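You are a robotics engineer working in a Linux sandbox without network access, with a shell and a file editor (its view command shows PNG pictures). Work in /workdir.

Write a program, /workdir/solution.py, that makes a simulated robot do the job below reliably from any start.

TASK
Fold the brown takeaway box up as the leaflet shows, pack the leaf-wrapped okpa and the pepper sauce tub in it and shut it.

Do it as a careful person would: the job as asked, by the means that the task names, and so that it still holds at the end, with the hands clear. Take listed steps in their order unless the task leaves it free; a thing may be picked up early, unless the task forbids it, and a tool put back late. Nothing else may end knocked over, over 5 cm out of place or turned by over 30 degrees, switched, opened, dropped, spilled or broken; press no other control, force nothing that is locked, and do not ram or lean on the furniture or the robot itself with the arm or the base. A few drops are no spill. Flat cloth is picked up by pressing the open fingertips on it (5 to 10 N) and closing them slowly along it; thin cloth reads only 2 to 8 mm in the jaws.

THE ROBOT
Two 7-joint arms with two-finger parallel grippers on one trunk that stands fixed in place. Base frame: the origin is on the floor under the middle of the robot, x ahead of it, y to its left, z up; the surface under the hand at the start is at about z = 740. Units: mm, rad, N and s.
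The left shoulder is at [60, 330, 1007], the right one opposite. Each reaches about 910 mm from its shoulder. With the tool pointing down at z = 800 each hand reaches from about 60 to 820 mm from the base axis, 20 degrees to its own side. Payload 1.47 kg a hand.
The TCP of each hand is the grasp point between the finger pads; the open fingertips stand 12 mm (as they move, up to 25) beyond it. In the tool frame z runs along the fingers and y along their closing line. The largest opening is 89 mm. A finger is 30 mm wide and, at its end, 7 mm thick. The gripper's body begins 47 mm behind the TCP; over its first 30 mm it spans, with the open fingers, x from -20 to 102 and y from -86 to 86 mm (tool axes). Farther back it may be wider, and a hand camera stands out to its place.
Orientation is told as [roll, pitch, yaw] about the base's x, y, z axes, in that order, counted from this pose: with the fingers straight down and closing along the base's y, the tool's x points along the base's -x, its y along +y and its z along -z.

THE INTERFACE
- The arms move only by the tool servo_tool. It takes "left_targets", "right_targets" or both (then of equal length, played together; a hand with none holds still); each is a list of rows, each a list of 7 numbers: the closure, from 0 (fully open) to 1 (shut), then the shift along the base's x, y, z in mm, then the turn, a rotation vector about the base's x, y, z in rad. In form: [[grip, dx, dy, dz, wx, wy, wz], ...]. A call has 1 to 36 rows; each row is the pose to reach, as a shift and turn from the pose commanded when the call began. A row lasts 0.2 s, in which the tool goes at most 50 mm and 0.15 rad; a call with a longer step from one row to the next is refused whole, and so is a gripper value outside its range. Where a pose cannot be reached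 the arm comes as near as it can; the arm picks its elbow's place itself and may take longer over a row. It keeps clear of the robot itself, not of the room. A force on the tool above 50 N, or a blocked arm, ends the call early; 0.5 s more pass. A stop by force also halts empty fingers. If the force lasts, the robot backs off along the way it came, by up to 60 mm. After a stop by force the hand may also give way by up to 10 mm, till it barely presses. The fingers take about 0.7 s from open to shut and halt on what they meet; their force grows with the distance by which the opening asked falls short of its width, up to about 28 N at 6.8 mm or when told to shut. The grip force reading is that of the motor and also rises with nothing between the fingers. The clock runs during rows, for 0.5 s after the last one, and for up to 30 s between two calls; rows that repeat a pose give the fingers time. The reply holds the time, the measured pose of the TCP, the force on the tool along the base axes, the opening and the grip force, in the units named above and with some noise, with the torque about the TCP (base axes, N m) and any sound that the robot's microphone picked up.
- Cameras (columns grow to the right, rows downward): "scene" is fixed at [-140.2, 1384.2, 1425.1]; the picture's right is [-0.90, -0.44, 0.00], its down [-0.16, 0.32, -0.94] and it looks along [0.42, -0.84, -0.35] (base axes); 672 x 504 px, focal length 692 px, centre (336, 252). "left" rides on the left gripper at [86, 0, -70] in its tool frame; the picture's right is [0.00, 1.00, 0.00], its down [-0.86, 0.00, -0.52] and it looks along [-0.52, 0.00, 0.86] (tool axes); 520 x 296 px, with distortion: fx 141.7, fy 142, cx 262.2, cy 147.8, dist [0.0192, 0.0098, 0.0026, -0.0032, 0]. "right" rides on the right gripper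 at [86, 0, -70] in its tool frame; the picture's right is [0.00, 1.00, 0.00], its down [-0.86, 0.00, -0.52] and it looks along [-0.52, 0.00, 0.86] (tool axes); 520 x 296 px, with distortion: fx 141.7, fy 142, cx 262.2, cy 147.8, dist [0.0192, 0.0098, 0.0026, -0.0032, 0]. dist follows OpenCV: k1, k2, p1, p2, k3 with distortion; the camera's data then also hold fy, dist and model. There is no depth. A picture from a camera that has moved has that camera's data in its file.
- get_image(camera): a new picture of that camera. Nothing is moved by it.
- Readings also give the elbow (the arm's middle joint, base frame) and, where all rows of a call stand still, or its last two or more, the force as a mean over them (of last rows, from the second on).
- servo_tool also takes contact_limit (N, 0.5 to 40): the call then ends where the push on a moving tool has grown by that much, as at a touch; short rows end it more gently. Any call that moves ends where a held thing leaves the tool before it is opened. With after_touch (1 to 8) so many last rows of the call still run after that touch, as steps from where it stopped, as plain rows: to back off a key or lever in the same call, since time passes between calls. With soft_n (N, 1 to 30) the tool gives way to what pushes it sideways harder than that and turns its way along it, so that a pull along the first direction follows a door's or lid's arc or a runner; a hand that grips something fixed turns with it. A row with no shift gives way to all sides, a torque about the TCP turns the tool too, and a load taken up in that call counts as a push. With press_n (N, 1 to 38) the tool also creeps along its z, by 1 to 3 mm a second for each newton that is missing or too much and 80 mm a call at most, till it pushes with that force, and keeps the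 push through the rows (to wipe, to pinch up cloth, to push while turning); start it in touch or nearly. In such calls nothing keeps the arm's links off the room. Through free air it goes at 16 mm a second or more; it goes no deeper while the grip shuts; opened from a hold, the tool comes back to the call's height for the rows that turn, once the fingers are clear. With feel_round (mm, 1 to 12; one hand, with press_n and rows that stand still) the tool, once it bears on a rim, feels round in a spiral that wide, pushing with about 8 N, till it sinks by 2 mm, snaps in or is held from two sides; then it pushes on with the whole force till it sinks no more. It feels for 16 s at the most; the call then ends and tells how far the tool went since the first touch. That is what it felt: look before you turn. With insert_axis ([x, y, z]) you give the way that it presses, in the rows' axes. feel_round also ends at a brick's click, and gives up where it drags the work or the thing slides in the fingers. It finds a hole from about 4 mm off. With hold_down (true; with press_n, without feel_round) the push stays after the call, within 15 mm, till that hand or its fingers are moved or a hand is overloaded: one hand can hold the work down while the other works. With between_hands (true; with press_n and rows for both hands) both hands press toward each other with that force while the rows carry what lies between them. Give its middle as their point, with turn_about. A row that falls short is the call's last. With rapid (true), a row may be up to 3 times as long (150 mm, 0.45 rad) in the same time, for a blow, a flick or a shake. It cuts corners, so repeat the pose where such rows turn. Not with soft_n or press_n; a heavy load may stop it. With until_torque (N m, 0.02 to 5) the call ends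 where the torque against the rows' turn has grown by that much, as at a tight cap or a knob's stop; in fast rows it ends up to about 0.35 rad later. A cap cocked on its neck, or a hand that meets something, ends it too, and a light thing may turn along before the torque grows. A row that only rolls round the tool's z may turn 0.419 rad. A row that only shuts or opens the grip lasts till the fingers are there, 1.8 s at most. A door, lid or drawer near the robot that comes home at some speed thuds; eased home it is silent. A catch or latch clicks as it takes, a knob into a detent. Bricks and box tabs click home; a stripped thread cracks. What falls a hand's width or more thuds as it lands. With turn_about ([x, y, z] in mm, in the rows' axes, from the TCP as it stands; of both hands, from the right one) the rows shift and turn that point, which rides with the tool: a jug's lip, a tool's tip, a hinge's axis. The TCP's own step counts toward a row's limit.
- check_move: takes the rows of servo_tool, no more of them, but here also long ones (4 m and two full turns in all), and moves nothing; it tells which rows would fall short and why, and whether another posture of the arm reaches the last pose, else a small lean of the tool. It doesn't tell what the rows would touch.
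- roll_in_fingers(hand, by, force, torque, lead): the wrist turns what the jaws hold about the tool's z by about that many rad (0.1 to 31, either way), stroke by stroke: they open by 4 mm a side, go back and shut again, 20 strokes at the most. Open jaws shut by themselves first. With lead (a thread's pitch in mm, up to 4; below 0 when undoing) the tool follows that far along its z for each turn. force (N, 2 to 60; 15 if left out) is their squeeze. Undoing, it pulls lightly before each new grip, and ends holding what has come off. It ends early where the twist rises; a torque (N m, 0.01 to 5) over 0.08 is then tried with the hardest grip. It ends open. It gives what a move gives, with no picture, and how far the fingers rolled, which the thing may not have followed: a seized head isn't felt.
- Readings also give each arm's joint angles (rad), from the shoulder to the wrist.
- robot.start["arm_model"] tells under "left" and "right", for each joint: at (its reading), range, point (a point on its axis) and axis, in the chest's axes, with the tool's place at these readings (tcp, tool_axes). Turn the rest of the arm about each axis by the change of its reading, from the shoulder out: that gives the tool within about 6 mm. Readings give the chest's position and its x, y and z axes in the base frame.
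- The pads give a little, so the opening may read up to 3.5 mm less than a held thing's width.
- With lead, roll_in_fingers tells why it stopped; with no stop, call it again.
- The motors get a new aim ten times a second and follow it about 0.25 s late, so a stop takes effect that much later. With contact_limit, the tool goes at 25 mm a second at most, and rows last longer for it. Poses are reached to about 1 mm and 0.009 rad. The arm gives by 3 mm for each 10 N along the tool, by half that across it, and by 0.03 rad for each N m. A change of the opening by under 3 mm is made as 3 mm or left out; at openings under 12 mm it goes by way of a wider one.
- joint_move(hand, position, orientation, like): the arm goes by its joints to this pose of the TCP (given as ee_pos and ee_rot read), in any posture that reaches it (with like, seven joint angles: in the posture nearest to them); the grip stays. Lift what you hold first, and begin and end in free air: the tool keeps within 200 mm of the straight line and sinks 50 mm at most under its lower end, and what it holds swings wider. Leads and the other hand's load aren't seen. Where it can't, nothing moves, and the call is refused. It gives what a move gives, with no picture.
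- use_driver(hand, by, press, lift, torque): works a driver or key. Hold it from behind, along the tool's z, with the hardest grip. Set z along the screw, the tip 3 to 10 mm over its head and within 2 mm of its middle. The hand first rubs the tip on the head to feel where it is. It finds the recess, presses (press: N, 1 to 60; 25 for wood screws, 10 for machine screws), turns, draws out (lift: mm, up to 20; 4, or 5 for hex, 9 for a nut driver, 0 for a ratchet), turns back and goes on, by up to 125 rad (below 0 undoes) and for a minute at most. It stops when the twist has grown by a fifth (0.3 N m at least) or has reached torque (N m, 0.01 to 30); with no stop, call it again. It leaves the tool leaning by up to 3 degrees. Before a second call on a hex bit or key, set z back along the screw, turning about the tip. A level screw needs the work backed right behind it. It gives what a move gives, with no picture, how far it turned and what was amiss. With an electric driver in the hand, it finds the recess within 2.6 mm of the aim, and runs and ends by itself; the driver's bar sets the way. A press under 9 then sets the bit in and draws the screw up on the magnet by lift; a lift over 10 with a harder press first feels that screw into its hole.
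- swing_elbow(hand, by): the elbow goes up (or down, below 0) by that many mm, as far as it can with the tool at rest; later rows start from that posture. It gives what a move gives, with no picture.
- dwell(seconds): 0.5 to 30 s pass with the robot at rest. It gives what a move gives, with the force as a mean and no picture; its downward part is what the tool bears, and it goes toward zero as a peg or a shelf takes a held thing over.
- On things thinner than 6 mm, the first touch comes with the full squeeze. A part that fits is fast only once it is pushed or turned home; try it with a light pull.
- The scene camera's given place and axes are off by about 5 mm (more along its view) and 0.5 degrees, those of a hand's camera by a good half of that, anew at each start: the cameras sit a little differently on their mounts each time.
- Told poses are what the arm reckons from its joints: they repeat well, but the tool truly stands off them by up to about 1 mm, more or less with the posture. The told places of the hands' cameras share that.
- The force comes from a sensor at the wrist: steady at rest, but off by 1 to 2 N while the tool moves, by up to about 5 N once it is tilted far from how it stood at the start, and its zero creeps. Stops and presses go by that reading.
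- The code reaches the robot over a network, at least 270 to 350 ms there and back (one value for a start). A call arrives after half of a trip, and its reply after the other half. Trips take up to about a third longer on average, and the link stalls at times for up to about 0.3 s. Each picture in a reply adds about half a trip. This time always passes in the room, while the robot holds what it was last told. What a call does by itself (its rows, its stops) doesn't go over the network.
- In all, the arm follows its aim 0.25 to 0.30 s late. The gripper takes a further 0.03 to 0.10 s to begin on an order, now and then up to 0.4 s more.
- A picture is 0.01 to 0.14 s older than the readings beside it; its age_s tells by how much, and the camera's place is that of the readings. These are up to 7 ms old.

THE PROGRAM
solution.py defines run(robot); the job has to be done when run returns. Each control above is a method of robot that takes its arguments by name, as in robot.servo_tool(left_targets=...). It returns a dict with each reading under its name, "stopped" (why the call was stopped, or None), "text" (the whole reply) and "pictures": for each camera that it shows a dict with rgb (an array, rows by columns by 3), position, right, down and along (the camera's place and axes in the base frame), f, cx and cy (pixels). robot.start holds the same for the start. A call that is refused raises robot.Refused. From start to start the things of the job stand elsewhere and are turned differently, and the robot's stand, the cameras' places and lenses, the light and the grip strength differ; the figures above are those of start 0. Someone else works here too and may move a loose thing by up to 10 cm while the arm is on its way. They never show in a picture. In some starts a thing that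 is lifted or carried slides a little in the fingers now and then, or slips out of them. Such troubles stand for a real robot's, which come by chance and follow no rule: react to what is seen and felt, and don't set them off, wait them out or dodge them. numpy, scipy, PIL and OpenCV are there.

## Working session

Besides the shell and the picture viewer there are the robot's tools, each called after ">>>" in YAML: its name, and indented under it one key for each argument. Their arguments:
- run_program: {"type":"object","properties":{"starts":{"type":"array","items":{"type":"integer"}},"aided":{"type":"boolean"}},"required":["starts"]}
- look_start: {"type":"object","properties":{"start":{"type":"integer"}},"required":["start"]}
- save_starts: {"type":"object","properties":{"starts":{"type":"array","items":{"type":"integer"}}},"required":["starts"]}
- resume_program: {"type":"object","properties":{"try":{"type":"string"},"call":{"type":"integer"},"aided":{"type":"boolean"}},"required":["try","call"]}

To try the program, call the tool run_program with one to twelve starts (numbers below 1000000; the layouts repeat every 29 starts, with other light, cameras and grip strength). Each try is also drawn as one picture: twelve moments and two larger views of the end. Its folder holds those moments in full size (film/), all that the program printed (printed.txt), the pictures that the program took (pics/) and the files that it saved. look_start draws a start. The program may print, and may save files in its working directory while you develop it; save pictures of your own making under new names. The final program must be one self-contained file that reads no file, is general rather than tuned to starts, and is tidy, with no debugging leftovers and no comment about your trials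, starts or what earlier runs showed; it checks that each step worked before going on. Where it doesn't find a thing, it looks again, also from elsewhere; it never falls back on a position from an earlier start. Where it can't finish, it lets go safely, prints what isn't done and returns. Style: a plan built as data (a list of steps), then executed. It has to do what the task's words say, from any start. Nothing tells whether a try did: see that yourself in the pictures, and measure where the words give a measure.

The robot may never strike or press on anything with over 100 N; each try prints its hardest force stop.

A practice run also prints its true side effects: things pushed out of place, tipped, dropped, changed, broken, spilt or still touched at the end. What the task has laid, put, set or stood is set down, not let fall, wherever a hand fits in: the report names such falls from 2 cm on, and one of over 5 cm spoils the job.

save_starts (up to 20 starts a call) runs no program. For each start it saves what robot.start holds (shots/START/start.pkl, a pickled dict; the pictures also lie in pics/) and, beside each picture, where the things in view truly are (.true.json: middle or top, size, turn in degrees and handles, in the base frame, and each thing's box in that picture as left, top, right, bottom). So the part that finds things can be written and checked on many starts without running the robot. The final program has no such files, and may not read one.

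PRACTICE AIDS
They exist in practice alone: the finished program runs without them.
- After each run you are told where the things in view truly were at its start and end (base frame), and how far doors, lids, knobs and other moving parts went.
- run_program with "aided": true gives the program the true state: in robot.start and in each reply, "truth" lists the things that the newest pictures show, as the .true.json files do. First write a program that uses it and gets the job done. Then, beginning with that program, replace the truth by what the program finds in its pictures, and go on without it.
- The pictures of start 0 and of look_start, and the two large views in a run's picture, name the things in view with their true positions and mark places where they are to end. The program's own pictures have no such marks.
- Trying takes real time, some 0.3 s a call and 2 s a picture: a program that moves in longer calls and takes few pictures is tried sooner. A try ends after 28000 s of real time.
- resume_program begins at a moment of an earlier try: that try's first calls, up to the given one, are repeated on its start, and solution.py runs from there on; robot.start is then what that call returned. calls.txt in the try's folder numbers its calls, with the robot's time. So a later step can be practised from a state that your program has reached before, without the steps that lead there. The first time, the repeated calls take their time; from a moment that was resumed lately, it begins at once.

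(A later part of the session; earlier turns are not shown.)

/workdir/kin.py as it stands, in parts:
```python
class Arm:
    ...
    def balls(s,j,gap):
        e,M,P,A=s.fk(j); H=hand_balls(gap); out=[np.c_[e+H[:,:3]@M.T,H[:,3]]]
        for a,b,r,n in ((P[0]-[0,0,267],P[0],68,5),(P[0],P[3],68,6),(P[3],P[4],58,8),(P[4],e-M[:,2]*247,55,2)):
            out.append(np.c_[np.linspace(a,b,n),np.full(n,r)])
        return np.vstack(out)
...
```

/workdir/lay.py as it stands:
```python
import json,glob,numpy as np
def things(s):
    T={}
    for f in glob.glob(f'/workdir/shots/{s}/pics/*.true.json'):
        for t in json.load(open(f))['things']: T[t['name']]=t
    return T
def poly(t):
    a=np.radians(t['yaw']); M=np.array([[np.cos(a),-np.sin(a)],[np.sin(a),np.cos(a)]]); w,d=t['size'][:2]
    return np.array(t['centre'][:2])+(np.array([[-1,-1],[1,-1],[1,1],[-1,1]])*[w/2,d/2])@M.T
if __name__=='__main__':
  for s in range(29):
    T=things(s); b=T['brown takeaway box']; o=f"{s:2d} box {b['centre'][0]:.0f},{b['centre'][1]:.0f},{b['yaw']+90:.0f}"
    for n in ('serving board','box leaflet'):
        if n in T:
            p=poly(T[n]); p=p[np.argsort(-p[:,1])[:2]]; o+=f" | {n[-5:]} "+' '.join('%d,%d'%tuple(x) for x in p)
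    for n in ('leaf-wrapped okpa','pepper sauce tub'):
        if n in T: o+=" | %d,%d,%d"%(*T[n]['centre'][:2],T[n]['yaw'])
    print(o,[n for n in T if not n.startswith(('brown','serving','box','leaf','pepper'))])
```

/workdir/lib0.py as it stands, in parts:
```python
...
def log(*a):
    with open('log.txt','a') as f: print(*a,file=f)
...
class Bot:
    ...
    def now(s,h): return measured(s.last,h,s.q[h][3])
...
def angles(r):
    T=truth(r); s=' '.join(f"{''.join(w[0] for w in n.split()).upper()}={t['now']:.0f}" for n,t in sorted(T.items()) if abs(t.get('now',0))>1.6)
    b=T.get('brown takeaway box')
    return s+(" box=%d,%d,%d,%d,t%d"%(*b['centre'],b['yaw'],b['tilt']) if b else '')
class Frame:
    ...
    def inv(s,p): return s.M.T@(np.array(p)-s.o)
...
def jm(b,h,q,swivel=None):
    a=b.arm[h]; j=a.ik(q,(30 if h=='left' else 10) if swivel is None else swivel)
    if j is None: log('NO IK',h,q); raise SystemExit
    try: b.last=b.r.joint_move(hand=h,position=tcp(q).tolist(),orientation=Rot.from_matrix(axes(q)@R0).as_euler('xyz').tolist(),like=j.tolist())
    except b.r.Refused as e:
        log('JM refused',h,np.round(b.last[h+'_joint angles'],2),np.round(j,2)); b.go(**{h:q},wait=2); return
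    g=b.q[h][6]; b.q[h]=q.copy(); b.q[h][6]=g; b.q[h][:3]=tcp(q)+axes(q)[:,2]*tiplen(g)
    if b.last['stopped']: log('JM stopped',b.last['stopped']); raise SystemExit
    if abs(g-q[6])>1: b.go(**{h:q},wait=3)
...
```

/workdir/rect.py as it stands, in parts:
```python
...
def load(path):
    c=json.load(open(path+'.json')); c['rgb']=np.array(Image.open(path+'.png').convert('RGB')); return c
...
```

View /workdir/v/a.png

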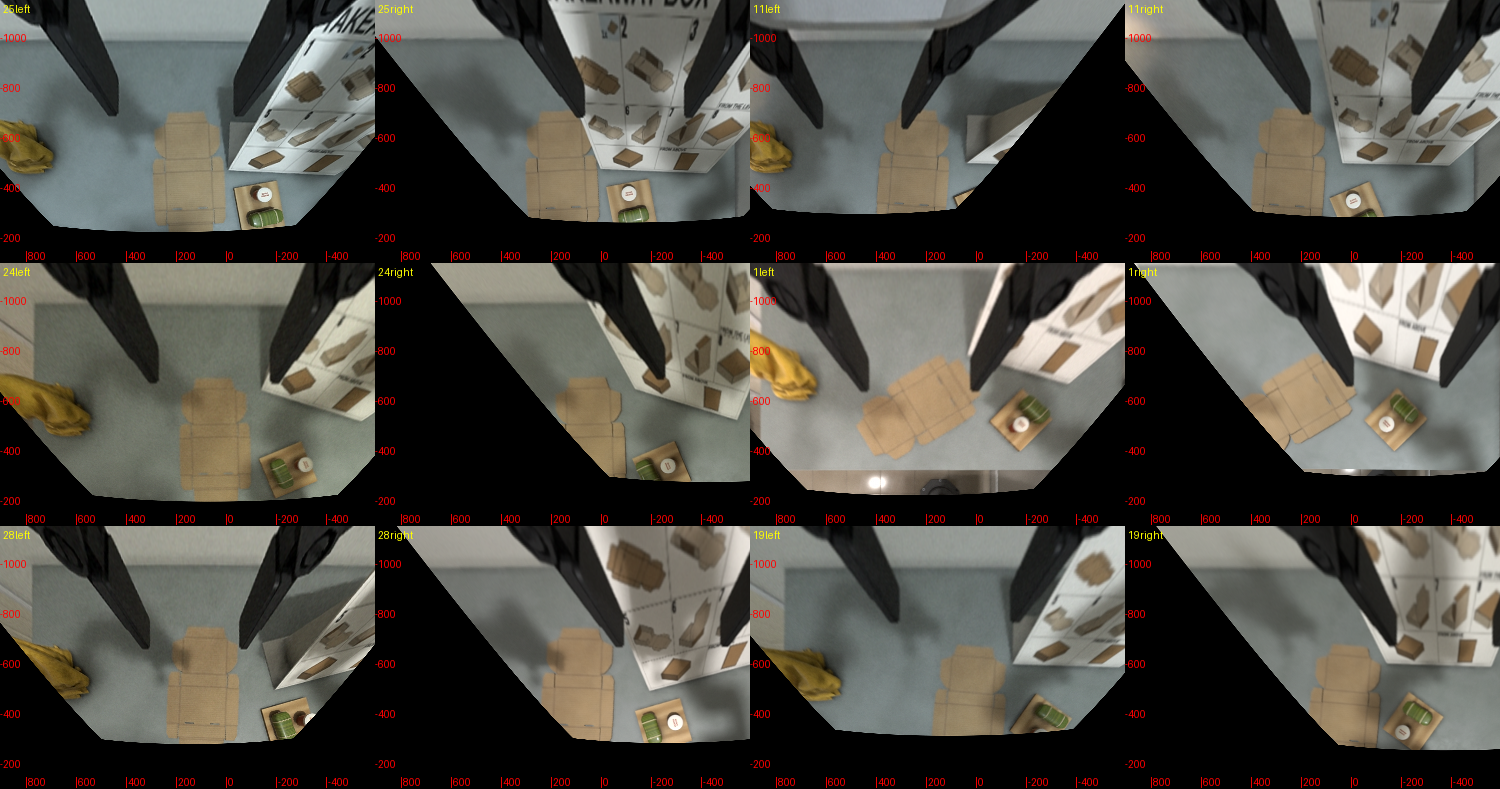

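```bash
mkdir -p /workdir/src; cd /workdir/src; cat > p1_geo.py <<'E'
"""Fold the takeaway box as its leaflet shows, pack the okpa and the sauce tub, and shut it.

Lengths are in mm, forces in N and angles in degrees. The box's own axes are u (towards
the lid), v (to its left) and w (up from the table). The job is the list PLAN at the end.
"""
from itertools import product

import cv2
import numpy as np
from scipy.optimize import least_squares
from scipy.spatial.transform import Rotation

X, Y, Z = np.eye(3)
TABLE = 740.0
HANDS = ('left', 'right')
SIGN = {'left': 1, 'right': -1}
OTHER = {'left': 'right', 'right': 'left'}


class Failed(Exception):
    """A step did not work."""


# ---------------------------------------------------------------- geometry
# A pose is [x, y, z of the point between the fingertips, yaw, lean in x, lean in y, opening];
# the lean is the way that the top of the hand tilts.

FINGERS_DOWN = np.diag([-1.0, 1.0, -1.0])
LINKAGE = np.linspace(0.9, 0, 91)
LINKAGE_GAP = 2 * (9 + 35.465 * np.cos(LINKAGE) - 42.039 * np.sin(LINKAGE))
LINKAGE_TIP = 35.465 * np.sin(LINKAGE) + 42.039 * np.cos(LINKAGE) - 29.9


def cs(deg):
    return np.array([np.cos(np.radians(deg)), np.sin(np.radians(deg))])


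def rot(axis, deg):
    return Rotation.from_rotvec(np.radians(deg) * np.asarray(axis, float)).as_matrix()


def wrap(deg):
    return (deg + 180) % 360 - 180


def tip_length(gap):
    """How far the fingertips stand beyond the TCP at this opening."""
    return np.interp(gap, LINKAGE_GAP, LINKAGE_TIP)


def tool_axes(pose):
    return rot([-pose[5], pose[4], 0], 1) @ rot(Z, pose[3]) @ FINGERS_DOWN


def tcp_of(pose):
    return pose[:3] - tool_axes(pose)[:, 2] * tip_length(pose[6])


def pose_of(tcp, axes, gap, near_yaw):
    up = -axes[:, 2]
    lean = np.degrees(np.arccos(min(up[2], 1))) * up[:2] / max(np.hypot(*up[:2]), 1e-9)
    flat = rot([lean[1], -lean[0], 0], 1) @ axes @ FINGERS_DOWN
    yaw = near_yaw + wrap(np.degrees(np.arctan2(flat[1, 0], flat[0, 0])) - near_yaw)
    return np.array([*(tcp - up * tip_length(gap)), yaw, *lean, gap])


def shifted(pose, by):
    return pose + np.r_[by, 0, 0, 0, 0]


def drawn_back(pose, by):
    return shifted(pose, -by * tool_axes(pose)[:, 2])


def opened(pose, gap):
    return np.r_[pose[:6], gap]


class Frame:
    """A place on the table: its origin and the heading of its u axis."""

    def __init__(self, x, y, heading):
        self.place = np.array([x, y, heading], float)
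        self.origin = np.array([x, y, TABLE])
        self.heading = heading
        self.axes = rot(Z, heading)

    def point(self, local):
        return self.origin + np.asarray(local, float) @ self.axes.T

    def local(self, point):
        return (np.asarray(point, float) - self.origin) @ self.axes

    def pose(self, u, v, w, yaw=0, lean=(0, 0), gap=0):
        return np.array([*self.point([u, v, w]), self.heading + yaw, *(self.axes[:2, :2] @ lean), gap])


WORLD = Frame(0, 0, 0)


# ---------------------------------------------------------------- the box
CARD = 3.0
WALL, LID, FLAP, WING = 50.0, 143.2, 42.3, 43.0
END, SIDE = 76.6, 91.5


def mirrored(half):
    return half + [(u, -v) for u, v in half[::-1]]


def blank_panels():
    """name: (parent, a point of its crease, way outward from the crease, outline), as it lies flat."""
    panels = {
        'base': (None, None, None, mirrored([(-END, SIDE), (END, SIDE)])),
        'front wall': ('base', (-END, 0), (-1, 0), mirrored([(-END, 92), (-126.6, 92)])),
        'wall top': ('front wall', (-126.6, 0), (-1, 0), mirrored([(-126.6, 90), (-133.4, 89.5)])),
        'inner wall': ('wall top', (-133.4, 0), (-1, 0), mirrored(
            [(-133.4, 89.5), (-182, 85.5), (-182, 69), (-185, 65), (-185, 35), (-182, 31)])),
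        'back wall': ('base', (END, 0), (1, 0), mirrored([(END, 92), (126.5, 92)])),
        'lid': ('back wall', (126.5, 0), (1, 0), mirrored([(126.5, 87), (269.7, 87)])),
        'flap': ('lid', (269.7, 0), (1, 0), mirrored([(269.7, 80), (312, 70)])),
    }
    for hand, s in SIGN.items():
        for name, parent, crease, outward, outline in (
            ('side', 'base', (0, SIDE), (0, 1), [(-73.2, SIDE), (-73.2, 141.7), (73.2, 141.7), (73.2, SIDE)]),
            ('front ear', f'{hand} side', (-73.2, 0), (-1, 0),
             [(-73.2, 94.5), (-73.2, 140.5), (-113, 140.5), (-132.5, 131), (-132.5, 94.5)]),
            ('back ear', f'{hand} side', (73.2, 0), (1, 0),
             [(73.2, 94.5), (73.2, 140.5), (111, 140.5), (130.5, 131), (130.5, 94.5)]),
            ('wing', 'lid', (0, 87), (0, 1),
             [(133, 87), (135, 95), (141, 104), (150, 112), (163, 121), (180, 130), (248, 130), (262, 87)]),
        ):
            flip = np.array([1, s])
            panels[f'{hand} {name}'] = (parent, crease * flip, outward * flip, outline * flip)
    return panels


PANELS = blank_panels()


def outline_samples():
    """Points along all panels' edges: the panel's number, the point and the edge's direction."""
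    rows = []
    for number, (*_, outline) in enumerate(PANELS.values()):
        corners = np.c_[outline, np.zeros(len(outline))]
        for a, b in zip(corners, np.roll(corners, -1, axis=0)):
            length = np.linalg.norm(b - a)
            count = int(np.ceil(length / 6))
            rows += [(number, a + (b - a) * (k + 0.5) / count, (b - a) / length) for k in range(count)]
    return [np.array(column) for column in zip(*rows)]


EDGE_PANEL, EDGE_POINT, EDGE_WAY = outline_samples()


class Box:
    """Where the box lies and how far each of its creases is folded."""

    def __init__(self, frame, angles=None):
        self.frame = frame
        self.angles = dict.fromkeys(PANELS, 0.0) | (angles or {})

    def with_angles(self, angles):
        return Box(self.frame, self.angles | angles)

    def placed(self, points=EDGE_POINT, panels=EDGE_PANEL):
        """Where points of the flat blank are now."""
        moves = {}
        for name, (parent, crease, outward, _) in PANELS.items():
            if parent is None:
                moves[name] = (self.frame.axes, self.frame.origin)
                continue
            turn = rot([outward[1], -outward[0], 0], self.angles[name])
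            pivot = np.r_[crease, CARD / 2]
            axes, origin = moves[parent]
            moves[name] = (axes @ turn, origin + axes @ (pivot - turn @ pivot))
        axes, origins = (np.array(column)[panels] for column in zip(*moves.values()))
        return np.einsum('nij,nj->ni', axes, points) + origins


E
cat > p3_vis.py <<'E'
# ---------------------------------------------------------------- seeing
CARD_TINT = 0.22                        # how much browner than the table the card looks
CELL, MAP_CORNER, MAP_SHAPE = 4.0, np.array([100.0, -560.0]), (230, 350)


def sample(image, pixels):
    pixels = np.asarray(pixels, np.float32)
    return cv2.remap(image, pixels[..., 0], pixels[..., 1], cv2.INTER_LINEAR, borderValue=0)


class View:
    """One picture of a hand's camera. mount is the camera's true shift and turn on its hand."""

    def __init__(self, picture, hand, mount, arm_balls):
        self.hand, self.mount = hand, mount
        self.told_place = np.asarray(picture['position'], float)
        self.told_axes = np.array([picture[key] for key in ('right', 'down', 'along')], float)
        self.focal = np.array([picture['f'], picture.get('fy', picture['f'])])
        self.centre = np.array([picture['cx'], picture['cy']]) - 0.5
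        self.dist = np.asarray(picture.get('dist', np.zeros(5)), float)
        rgb = cv2.GaussianBlur(picture['rgb'].astype(np.float32), (0, 0), 0.6) + 1
        self.light = rgb.mean(axis=2)
        self.valid = self.unblocked(arm_balls).astype(np.float32)
        grey = (self.valid > 0) & (np.abs(rgb[..., 0] - rgb[..., 2]) < 0.2 * self.light)
        if grey.any():
            rgb /= np.median(rgb[grey] / self.light[grey, None], axis=0)
        red, green, blue = np.moveaxis(rgb, 2, 0)
        self.brown = red - blue
        self.tint = (red - blue) / (red + blue)
        self.redness = (red - green) / (red + green)
        self.card = (self.tint > CARD_TINT / 2) & (self.redness > 0.02)

    def unblocked(self, balls):
        """The pixels that show neither the camera's own hand nor the other arm."""
        rows, columns = self.light.shape
        blocked = self.light < 0.3 * np.median(self.light[:rows // 2])
        blocked = cv2.morphologyEx(blocked.astype(np.uint8), cv2.MORPH_OPEN, np.ones((3, 3)))
        blocked[int(0.78 * rows):] = 1
        rays = self.rays(np.mgrid[:rows:4, :columns:4][::-1].reshape(2, -1).T + 1.5)
        offsets = balls[:, :3] - self.camera()[0]
        along = rays @ offsets.T
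        hit = ((along > 0) & ((offsets ** 2).sum(axis=1) - along ** 2 < (balls[:, 3] + 6) ** 2)).any(axis=1)
        blocked |= cv2.resize(hit.reshape(-1, len(range(0, columns, 4))).astype(np.uint8), (columns, rows))
        return cv2.dilate(blocked, np.ones((7, 7))) == 0

    def camera(self, mount=None):
        mount = self.mount if mount is None else mount
        return self.told_place + mount[:3] @ self.told_axes, rot(mount[3:], 1) @ self.told_axes

    def project(self, points, mount=None):
        place, axes = self.camera(mount)
        local = (points - place) @ axes.T
        depth = np.maximum(local[..., 2], np.hypot(local[..., 0], local[..., 1]) / 2.4 + 1e-6)
        x, y = local[..., 0] / depth, local[..., 1] / depth
        k1, k2, p1, p2, k3 = self.dist
        r = x * x + y * y
        gain = 1 + r * (k1 + r * (k2 + r * k3))
        bent = [x * gain + 2 * p1 * x * y + p2 * (r + 2 * x * x), y * gain + p1 * (r + 2 * y * y) + 2 * p2 * x * y]
        return np.stack(bent, axis=-1) * self.focal + self.centre

    def rays(self, pixels):
        flat = cv2.undistortPoints(((pixels - self.centre) / self.focal)[:, None], np.eye(3), self.dist)[:, 0]
        rays = np.c_[flat, np.ones(len(flat))] @ self.camera()[1]
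        return rays / np.linalg.norm(rays, axis=1, keepdims=True)

    def on_plane(self, pixels, z):
        place, rays = self.camera()[0], self.rays(np.asarray(pixels, float))
        return place + rays * ((z - place[2]) / np.minimum(rays[:, 2:], -0.05))

    def from_above(self, image, z=TABLE):
        """The image's unblocked part laid on the map of the table."""
        cells = np.moveaxis(np.indices(MAP_SHAPE), 0, -1) * CELL + MAP_CORNER
        pixels = self.project(np.dstack([cells, np.full(MAP_SHAPE, z)]))
        return sample(image.astype(np.float32) * self.valid, pixels)

    def silhouette(self, box):
        mask = np.zeros(self.light.shape, np.uint8)
        for w in (0, CARD):
            pixels = np.round(self.project(box.placed(EDGE_POINT + w * Z)) * 8).astype(np.int32)
            for number in range(len(PANELS)):
                cv2.fillPoly(mask, [pixels[EDGE_PANEL == number]], 1, shift=3)
        return mask.astype(np.float32)

    def agreement(self, box):
        """Card-coloured less other pixels inside the box's silhouette."""
        return float((self.silhouette(box) * self.valid * (2 * self.card - 1)).sum())

    def outline(self, box, reach):
        """Seek the card's edge within reach pixels of the box's silhouette.

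        Gives the points of the blank that were found, their panels, their pixels, the outward
        normals there, and how many points were in view.
        """
        low, high = (self.project(box.placed(EDGE_POINT + w * Z)) for w in (0, CARD))
        way = self.project(box.placed(EDGE_POINT + EDGE_WAY)) - low
        normal = way[:, ::-1] * [1, -1] / np.maximum(np.linalg.norm(way, axis=1, keepdims=True), 1e-6)
        points = np.r_[EDGE_POINT, EDGE_POINT]
        panels, normal = np.r_[EDGE_PANEL, EDGE_PANEL], np.r_[normal, -normal]
        low, high = np.r_[low, low], np.r_[high, high]
        upper = ((high - low) * normal).sum(axis=1) > 0
        points, pixels = points + np.outer(upper, CARD * Z), np.where(upper[:, None], high, low)

        def across(image, steps):
            return sample(image, pixels[:, None] + np.asarray(steps)[:, None] * normal[:, None])

        mask = across(self.silhouette(box), [-5, -3, -1, 2, 3, 5])
        clear = across(self.valid, [-4, -2, 0, 2, 4]).min(axis=1) > 0.99
        in_view = clear & (mask[:, :3].min(axis=1) > 0.9) & (mask[:, 3:].max(axis=1) < 0.1)
        steps = np.arange(-reach - 4, reach + 4.1, 0.5)
        brown, tint, valid = (np.lib.stride_tricks.sliding_window_view(across(image, steps), 17, axis=1)
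                              for image in (self.brown, self.tint, self.valid))
        inside, outside = tint[..., :4].mean(axis=2), tint[..., -4:].mean(axis=2)
        good = (inside > 0.6 * CARD_TINT) & (np.abs(outside) < 0.4 * CARD_TINT) & (valid.min(axis=2) > 0.99)
        drop = (brown[..., 4:8].sum(axis=2) - brown[..., 9:13].sum(axis=2)) * good
        best, rows = drop.argmax(axis=1), np.arange(len(pixels))
        profile = brown[rows, best]
        floor, ceiling = profile[:, -4:].mean(axis=1), profile[:, :4].mean(axis=1)
        share = np.clip((profile[:, 4:13] - floor[:, None]) / np.maximum(ceiling - floor, 1)[:, None], 0, 1)
        offset = steps[best + 8] + (share.sum(axis=1) - 4.5) / 2
        keep = in_view & (drop[rows, best] > 0)
        return points[keep], panels[keep], (pixels + offset[:, None] * normal)[keep], normal[keep], in_view.sum()


def best_place(evidence, points, weights, headings, near=None):
    """The frame in which the weighted points collect most evidence on the map, and their score."""
    best = (-np.inf, None)
    half = int(np.linalg.norm(points, axis=1).max() / CELL) + 2
    for heading in headings:
        kernel = np.zeros((2 * half + 1, 2 * half + 1), np.float32)
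        cells = np.round(points @ rot(Z, heading)[:2, :2].T / CELL).astype(int) + half
        np.add.at(kernel, tuple(cells.T), weights)
        field = evidence(heading) if callable(evidence) else evidence
        score = cv2.filter2D(field, -1, kernel, borderType=cv2.BORDER_CONSTANT)
        if near is not None:
            score[np.hypot(*(np.indices(MAP_SHAPE) * CELL + (MAP_CORNER - near[:2])[:, None, None])) > 150] = -np.inf
        if score.max() > best[0]:
            cell = np.unravel_index(score.argmax(), MAP_SHAPE)
            best = (score.max(), Frame(*(MAP_CORNER + CELL * np.array(cell)), heading))
    return best[1], best[0]


def patch_with_ring(mask, ring):
    """Map cells of a shape (weight 1) and of a ring round it (weight -1)."""
    around = cv2.dilate(mask, cv2.getStructuringElement(cv2.MORPH_ELLIPSE, (2 * ring + 1, 2 * ring + 1)))
    cells = np.argwhere(around)
    return cells, np.where(mask[tuple(cells.T)] > 0, 1.0, -1.0)


def search_box(views, box, anywhere=False):
    """Rough place of the box, folded as it is known to be."""
    shape = np.zeros((250, 250), np.uint8)
    points, eye = box.placed(), views[0].camera()[0]
    points = eye + (points - eye) * (eye[2] - TABLE) / np.maximum(eye[2] - points[:, 2:], 60)
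    cells = np.round(box.frame.local(points)[:, 1::-1] / CELL + 125).astype(np.int32)
    for number in range(len(PANELS)):
        cv2.fillPoly(shape, [cells[EDGE_PANEL == number]], 1)
    cells, weights = patch_with_ring(shape, 7)
    evidence = sum(view.from_above(np.where(view.card, 1 * (view.tint < 1.4 * CARD_TINT), -1)) for view in views)
    headings = range(-180, 180, 3) if anywhere else box.frame.heading + np.arange(-39, 40, 3)
    frame, _ = best_place(evidence, (cells - 125) * CELL, weights, headings, None if anywhere else box.frame.origin)
    return Box(frame, box.angles)


def fit_box(views, box, slack=None, calibrate=False):
    """Fit the box's outline to the views.

    slack tells by how many degrees creases may differ from what box says. With calibrate the
    cameras' mounts are fitted too. Gives the box, the share of its outline that fits in each
    view, and how uncertain its place and those creases remain.
    """
    slack = slack or {}
    mounts = {view.hand: view.mount for view in views} if calibrate else {}
    spread = np.r_[100, 100, 30, list(slack.values()), np.tile([3, 3, 3, 0.3, 0.3, 0.3], len(mounts))]
    start = np.r_[box.frame.place, [box.angles[name] for name in slack], *mounts.values()]
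    prior = np.r_[start[:3 + len(slack)], np.zeros(6 * len(mounts))]

    def unpack(p):
        fitted = Box(Frame(*p[:3]), box.angles | dict(zip(slack, p[3:])))
        return fitted, dict(zip(mounts, p[3 + len(slack):].reshape(-1, 6)))

    def misses(p):
        fitted, trial = unpack(p)
        return [((view.project(fitted.placed(points, panels), trial.get(view.hand)) - pixels) * normals).sum(axis=1)
                for view, (points, panels, pixels, normals, _) in zip(views, found)]

    p = start
    for reach in (12, 7, 4, 2.5, 2.5):
        found = [view.outline(unpack(p)[0], reach) for view in views]
        fit = least_squares(lambda p: np.r_[*misses(p), (p - prior) / spread], p, loss='cauchy',
                            f_scale=reach / 4, x_scale='jac', max_nfev=6)
        p = fit.x
        for hand, mount in unpack(p)[1].items():
            mounts[hand][:] = mount
    shares = [(np.abs(miss) < 1.3).sum() / max(seen[4], 40) for miss, seen in zip(misses(p), found)]
    doubt = np.sqrt(np.diag(np.linalg.inv(fit.jac.T @ fit.jac + np.diag(spread ** -2.0))))
    return unpack(p)[0], shares, dict(zip(slack, doubt[3:])) | {'place': np.hypot(*doubt[:2])}


E
cd ..; cat > t.py <<'E'
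import pickle,time,sys
exec(open('src/p1_geo.py').read()+open('src/p3_vis.py').read())
from lay import things
for s in range(29):
    d=pickle.load(open(f'shots/{s}/start.pkl','rb')); t=time.time()
    V=[View(d['pictures'][h],h,np.zeros(6),np.array([[0,0,0,1.]])) for h in HANDS]
    b=search_box(V,Box(WORLD),True); t1=time.time(); b2,sh,db=fit_box(V,b,calibrate=True); T=things(s)['brown takeaway box']
    tr=np.r_[T['centre'][:2],T['yaw']+90]
    print(s,np.round(b.frame.place-tr),np.round(b2.frame.place-tr,1),np.round(sh,2),round(db['place'],1),np.round(V[0].mount,1),'%.1f %.1f'%(t1-t,time.time()-t1))
E
python3 t.py
```

```text
0 [ 4. -3.  0.] [ 0.1 -0.1  0.2] [1. 1.] 3.0 [ 1.3 -0.5  3.4 -0.1 -0.2 -0. ] 0.5 0.3
1 [-1. -1. -1.] [ 7.1 -0.8  0.2] [1. 1.] 2.8 [-0.5  7.  -0.7  0.3  0.  -0.3] 0.5 0.3
2 [ 4. -2. -1.] [ 0.1 -3.5 -0.4] [0.99 1.  ] 2.9 [ 0.6 -3.3  0.7 -0.   0.1 -0. ] 0.5 0.3
3 [ 3.  4. -1.] [ 1.8  3.  -0.4] [1. 1.] 3.0 [ 6.7 -0.1 -4.9  0.3  0.4  0. ] 0.5 0.3
4 [5. 4. 0.] [-2.8  0.5 -0.1] [1. 1.] 2.9 [-0.9 -7.2  3.4 -0.1 -0.   0. ] 0.5 0.3
5 [ 3.  1. -1.] [0.  3.9 0.3] [1.   0.98] 2.9 [ 4.6 -0.6 -1.3 -0.4  0.  -0. ] 0.5 0.3
6 [ 0. -1.  0.] [-0.9 -1.1  0.1] [1. 1.] 2.9 [ 1.3  0.6 -1.   0.6  0.1  0.1] 0.5 0.3
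7 [0. 1. 1.] [ 2.3 -0.7 -0.3] [0.99 0.99] 2.7 [-0.7 -0.9 -1.3  0.5 -0.  -0. ] 0.5 0.3
8 [ 1. -1. -1.] [ 0.2 -0.5  0.2] [1.   0.99] 3.1 [ 0.7  0.8 -2.4 -0.3  0.1  0.1] 0.5 0.3
9 [0. 0. 0.] [-1.1  0.2  0.4] [1. 1.] 2.8 [ 3.4 -0.1 -1.   0.2  0.1  0. ] 0.5 0.3
10 [ 1. -3.  1.] [-2.1 -1.1 -0. ] [1. 1.] 2.9 [ 0.4  1.8 -6.6 -0.2 -0.  -0. ] 0.5 0.3
11 [3. 3. 1.] [0.1 1.7 0.2] [1. 1.] 2.8 [ 0.5  1.2 -8.2 -0.3  0.1  0.2] 0.5 0.3
12 [6. 4. 0.] [-2.9  0.4  0.2] [1. 1.] 2.9 [ 1.5 -5.9 -0.8 -0.3  0.4 -0. ] 0.5 0.3
13 [ 3.  0. -1.] [-2.   0.2 -0.1] [1. 1.] 3.0 [ 0.7  0.4  0.  -0.3 -0.6 -0.1] 0.5 0.3
14 [-1.  2.  0.] [-4.1  3.8  0.4] [1.   0.99] 3.0 [ 1.7  0.3 -8.4 -0.1 -0.   0. ] 0.5 0.3
15 [ 1. -4.  1.] [-1.6  0.9 -0.4] [1. 1.] 2.8 [ 0.3 -0.7 -3.5 -0.2 -0.1 -0.1] 0.5 0.3
16 [-2. -1. -1.] [-0.8  0.6 -0.2] [0.98 0.98] 2.7 [ 0.3 -0.4 -8.9  0.2  0.2 -0.1] 0.5 0.3
17 [5. 3. 0.] [-0.5  7.5 -0.3] [1.   0.99] 3.0 [ 9.1  1.9 -3.3 -0.4  0.2 -0. ] 0.5 0.3
18 [ 1. -1.  1.] [-3.  -1.8  0.3] [1.  0.9] 2.8 [ 0.6 -0.2  0.6 -0.1 -0.  -0. ] 0.5 0.3
19 [-2. -1. -1.] [ 0.8 -0.2  0.2] [1.   0.99] 3.1 [ 0.4  2.5 -0.3  0.2  0.   0. ] 0.5 0.3
20 [ 1. -2. -1.] [ 2.  -0.9  0. ] [1. 1.] 3.0 [ 1.7  0.4  1.3  0.2 -0.  -0.1] 0.5 0.3
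21 [-3.  7. -1.] [-3.8  4.9  0.3] [1. 1.] 3.1 [ 1.3 -1.1 -9.4 -0.1 -0.   0. ] 0.5 0.3
22 [5. 4. 0.] [2.8 4.6 0.3] [0.95 0.99] 2.9 [ 1.4 -0.  -3.1  0.   0.  -0.1] 0.5 0.3
23 [5. 2. 0.] [ 0.5  5.2 -0.1] [1.   0.99] 2.9 [ 0.9  0.3 -3.6 -0.2 -0.3  0. ] 0.5 0.3
24 [1. 2. 2.] [0.6 4.6 0.4] [1.   0.99] 3.4 [ 1.7  2.9 -3.1 -0.  -0.   0.1] 0.5 0.3
25 [0. 1. 0.] [-2.   3.4 -0.2] [1.   0.89] 3.0 [ 6.8  1.3  1.4  0.  -0.   0.5] 0.5 0.3
26 [ 5.  5. -1.] [0.5 3.  0.5] [1. 1.] 2.8 [ 1.   0.1 -5.5 -0.4  0.3  0.1] 0.5 0.3
27 [1. 0. 0.] [-2.2 -1.2  0.1] [1. 1.] 2.8 [ 1.2  0.9 -0.7 -0.1  0.1  0.1] 0.5 0.3
28 [ 2.  5. -1.] [-0.4  3.3 -0.3] [1.   0.98] 2.7 [-0.5  0.3 -1.3 -0.3  0.   0. ] 0.5 0.3
```

```bash
cd /workdir/src; cat > p3b_things.py <<'E'
BOARD, BOARD_TOP = (170.0, 180.0), 9.0
OKPA, TUB = 'okpa', 'sauce tub'
FOOD_WIDTH, FOOD_HEIGHT, OKPA_LENGTH = 53.0, 31.0, 115.0


def grid(first, second):
    return np.array(list(product(first, second)), float)


def find_board(views, box):
    """The serving board: a square that is browner than the card, or bears the food."""
    taken = np.zeros(MAP_SHAPE, np.uint8)
    cv2.fillPoly(taken, [cv2.convexHull(((box.placed()[:, :2] - MAP_CORNER)[:, ::-1] / CELL).astype(np.int32))], 1)
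    evidence = sum(view.from_above(np.select([view.tint > 0.55, view.tint > 1.2 * CARD_TINT], [0, 1], -0.5),
                                   TABLE + BOARD_TOP) for view in views)
    shape = np.zeros((70, 70), np.uint8)
    shape[14:57, 13:58] = 1
    cells, weights = patch_with_ring(shape, 5)
    frame, score = best_place(evidence * (1 - taken), (cells - 35) * CELL, weights, range(0, 90, 3))
    return frame if score > 500 else None


def find_leaflet(views):
    """The middle of the leaflet's lower edge: a long step from the table to white paper."""
    slopes = np.zeros((2, *MAP_SHAPE), np.float32)
    for view in views:
        grey = np.abs(view.tint) < 0.45 * CARD_TINT
        seen = cv2.erode(view.from_above(grey), np.ones((3, 3))) > 0.99
        light = np.log(cv2.GaussianBlur(view.from_above(view.light), (0, 0), 1) + 1)
        slopes += np.array(np.gradient(light)) * seen / (np.hypot(*np.gradient(light)) + 0.03)
    along = np.arange(-330, 331, CELL)
    weights = np.where(np.abs(along) <= 210, 1, -1.7)
    frame, score = best_place(lambda heading: np.tensordot(cs(heading), slopes, 1).astype(np.float32),
                              np.c_[0 * along, along], weights, range(-45, 46))
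    return frame if score > 40 else None


def find_food(view, name, floor):
    """Frames in which this picture may show the okpa or the tub, lying on a floor this high."""
    if name == OKPA:
        mask, height = (view.tint > 0.2) & (view.redness < -0.01), 0.6 * FOOD_HEIGHT
    else:
        around = cv2.medianBlur(np.clip(view.light, 0, 255).astype(np.uint8), 151)
        mask, height = (np.abs(view.tint) < 0.13) & (view.light > 1.15 * around), FOOD_HEIGHT
    mask = cv2.morphologyEx((mask * view.valid).astype(np.uint8), cv2.MORPH_CLOSE, np.ones((7, 7)))
    found = []
    for contour in cv2.findContours(mask, cv2.RETR_EXTERNAL, cv2.CHAIN_APPROX_NONE)[0]:
        if cv2.contourArea(contour) < 100:
            continue
        rim = view.on_plane(contour[:, 0], TABLE + floor + height)[:, :2].astype(np.float32)
        centre, size, heading = cv2.minAreaRect(rim)
        length = OKPA_LENGTH if name == OKPA else FOOD_WIDTH
        misfit = max(abs(max(size) / length - 1), abs(min(size) / FOOD_WIDTH - 1))
        if misfit < 0.35 and cv2.contourArea(rim) > 0.65 * size[0] * size[1]:
            found.append((misfit, Frame(*centre, heading + 90 * (size[1] > size[0]))))
    return min(found, key=lambda pair: pair[0])[1] if found else None


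def obstacle_points(views, board, leaflet):
    """Points on the board with its food, on the leaflet with its stand, and on the yellow cloth."""
    top = grid(np.linspace(-90, 90, 19), np.linspace(-90, 90, 19))
    sheet = grid(np.linspace(0, 1, 16), np.linspace(-210, 210, 22))
    cloth = sum(view.from_above((view.tint > 0.55) & (view.redness > 0.04) & (view.redness < 0.25)) for view in views)
    cloth = cv2.morphologyEx((cloth > 0.5).astype(np.uint8), cv2.MORPH_OPEN, np.ones((7, 7)))
    cloth = np.argwhere(cloth[::4, ::4]) * 4 * CELL + MAP_CORNER
    return np.vstack([
        board.point(np.c_[top, np.where(np.abs(top).max(axis=1) < 75, BOARD_TOP + FOOD_HEIGHT, BOARD_TOP)]),
        leaflet.point(sheet[:, [0, 1, 0]] * [153, 1, 265]),
        leaflet.point(sheet[:, [0, 1, 0]] * [195, 1, 0]),
        *(np.c_[cloth, np.full(len(cloth), TABLE + w)] for w in (0, 30, 60, 90))])


E
cd ..; cat > t.py <<'E'
import pickle,time,sys
exec(''.join(open(f'src/{n}.py').read() for n in ('p1_geo','p3_vis','p3b_things')))
from lay import things
bp=best_place
def best_place(*a,**k):
    r=bp(*a,**k); S.append(round(r[1])); return r
for s in range(29):
    d=pickle.load(open(f'shots/{s}/start.pkl','rb')); T=things(s); S=[]
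    V=[View(d['pictures'][h],h,np.zeros(6),np.array([[0,0,0,1.]])) for h in HANDS]
    t=T['brown takeaway box']; b=Box(Frame(*t['centre'][:2],t['yaw']+90))
    B=find_board(V,b); Lf=find_leaflet(V); o=f'{s} {S}'
    if B: o+=' board %s'%(np.round([*(B.place[:2]-T['serving board']['centre'][:2]),(B.heading-T['serving board']['yaw']+45)%90-45]) if 'serving board' in T else B.place)
    if Lf:
        if 'box leaflet' in T: t=T['box leaflet']; o+=' leaf %s'%np.round([*(Lf.point([96.5,0,0])[:2]-t['centre'][:2]),Lf.heading-t['yaw']-90])
        else: o+=' leaf at %s'%Lf.place
    for n,k in ((OKPA,'leaf-wrapped okpa'),(TUB,'pepper sauce tub')):
        f=find_food(V[1],n,9); o+=' %s %s'%(n[:4],None if f is None else np.round([*(f.place[:2]-T[k]['centre'][:2]),((f.heading-T[k]['yaw']+90)%180-90)*(n==OKPA)]))
    if B and Lf:
        P=obstacle_points(V,B,Lf); C=P[361+704:]; o+=' cloth %d %s'%(len(C),C[C[:,1].argmin(),:2] if len(C) else '')
    print(o)
E
python3 t.py
```

```text
0 [1789, 147] board [ 0. -5.  1.] leaf at [ 640. -280.   -4.] okpa [-0. -3.  0.] sauc [ 0. -3. -0.] cloth 148 [516. 704.]
1 [1478, 133] board [170. 890.  39.] leaf [-13. -46.  -1.] okpa [ 0. -4. -1.] sauc [ 0. -3.  0.] cloth 48 [724. 800.]
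2 [1496, 126] board [3. 3. 0.] leaf at [ 688. -208.   -1.] okpa [-1. -1. -0.] sauc [-0. -0. -0.] cloth 36 [628. 768.]
3 [1305, 156] board [205. 862. -32.] leaf at [ 700. -208.  -10.] okpa [ 2.  1. -0.] sauc [1. 1. 0.] cloth 36 [660. 688.]
4 [1179, 115] board [211. 993.   4.] leaf [12. -2.  0.] okpa None sauc None cloth 76 [596. 672.]
5 [1388, 152] board [173. 929.   3.] leaf at [ 612. -352.    1.] okpa [-2.  1. -0.] sauc [-4.  2.  0.] cloth 48 [660. 800.]
6 [838, 150] board [150. 875.   9.] leaf [ -4. -11.   0.] okpa None sauc None cloth 16 [532. 800.]
7 [893, 165] board [207. 963.  38.] leaf [ 2. -7.  0.] okpa [-1. -6. -0.] sauc [-1. -4.  0.] cloth 0 
8 [1218, 168] board [188. 915. -29.] leaf [ 3. -6. -1.] okpa None sauc [ 0. -1. -0.] cloth 96 [596. 656.]
9 [1384, 175] board [  2. -13.   2.] leaf [  4. -15.  -1.] okpa [ 2. -4. -0.] sauc [ 1. -2.  0.] cloth 16 [596. 736.]
10 [1187, 154] board [8. 5. 8.] leaf at [ 652. -236.   -2.] okpa [-2.  2.  1.] sauc [-3.  1. -0.] cloth 56 [628. 704.]
11 [784, 106] board [218. 856.  16.] leaf [  2. -10.  -1.] okpa None sauc [-2.  1. -0.] cloth 0 
12 [1297, 134] board [193. 897. -37.] leaf at [ 732. -228.   -2.] okpa None sauc [-3.  0.  0.] cloth 80 [660. 720.]
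13 [1271, 185] board [299. 921. -12.] leaf at [ 592. -308.   -3.] okpa [-2. -1.  0.] sauc [ 1. -0.  0.] cloth 56 [596. 656.]
14 [1241, 139] board [-7.  0.  6.] leaf [-1. -2. -1.] okpa [-2.  1.  0.] sauc [-2.  1.  0.] cloth 0 
15 [1112, 185] board [215. 809.  -5.] leaf at [ 600. -368.   15.] okpa None sauc [ 1. -5. -0.] cloth 112 [532. 656.]
16 [1280, 147] board [604. 684.  78.] leaf at [ 696. -160.  -19.] okpa [-1. -2. -1.] sauc [-2. -1.  0.] cloth 0 
17 [1072, 173] board [247. 982.  14.] leaf [ 5. -3.  0.] okpa None sauc [1. 3. 0.] cloth 0 
18 [1369, 149] board [169. 968.  14.] leaf at [ 712. -296.   10.] okpa [-1. -1.  0.] sauc [-6. -1.  0.] cloth 0 
19 [911, 165] board [174. 878.  42.] leaf [-3.  5.  1.] okpa None sauc [ 2. -0. -0.] cloth 120 [532. 608.]
20 [845, 187] board [181. 900. -32.] leaf [  5. -10.   0.] okpa None sauc [ 5.  1. -0.] cloth 80 [532. 752.]
21 [1229, 186] board [229. 868.  -4.] leaf [ 1. -3. -2.] okpa None sauc [-5.  5. -0.] cloth 88 [644. 640.]
22 [1174, 160] board [210. 865.  36.] leaf [  0. -13.  -1.] okpa [-1.  3. -0.] sauc [-1.  1.  0.] cloth 88 [692. 656.]
23 [1167, 184] board [166. 846. -39.] leaf at [ 668. -236.   10.] okpa None sauc [1. 2. 0.] cloth 36 [596. 768.]
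24 [1155, 166] board [-1.  2. -5.] leaf [-2. -3.  0.] okpa [11. 11. -1.] sauc [0. 1. 0.] cloth 164 [532. 608.]
25 [1087, 146] board [219. 891. -19.] leaf [-1. -6. -1.] okpa None sauc [ 1.  3. -0.] cloth 24 [532. 768.]
26 [1166, 170] board [192. 892. -38.] leaf at [ 636. -220.    1.] okpa [ 0. -1.  1.] sauc [-2. -1.  0.] cloth 0 
27 [841, 179] board [193. 910. -45.] leaf [-1. -4.  0.] okpa None sauc [-2. -3. -0.] cloth 100 [548. 624.]
28 [764, 147] board [203. 899. -28.] leaf [-9. 43. -1.] okpa None sauc [-5. -3.  0.] cloth 72 [532. 608.]
```

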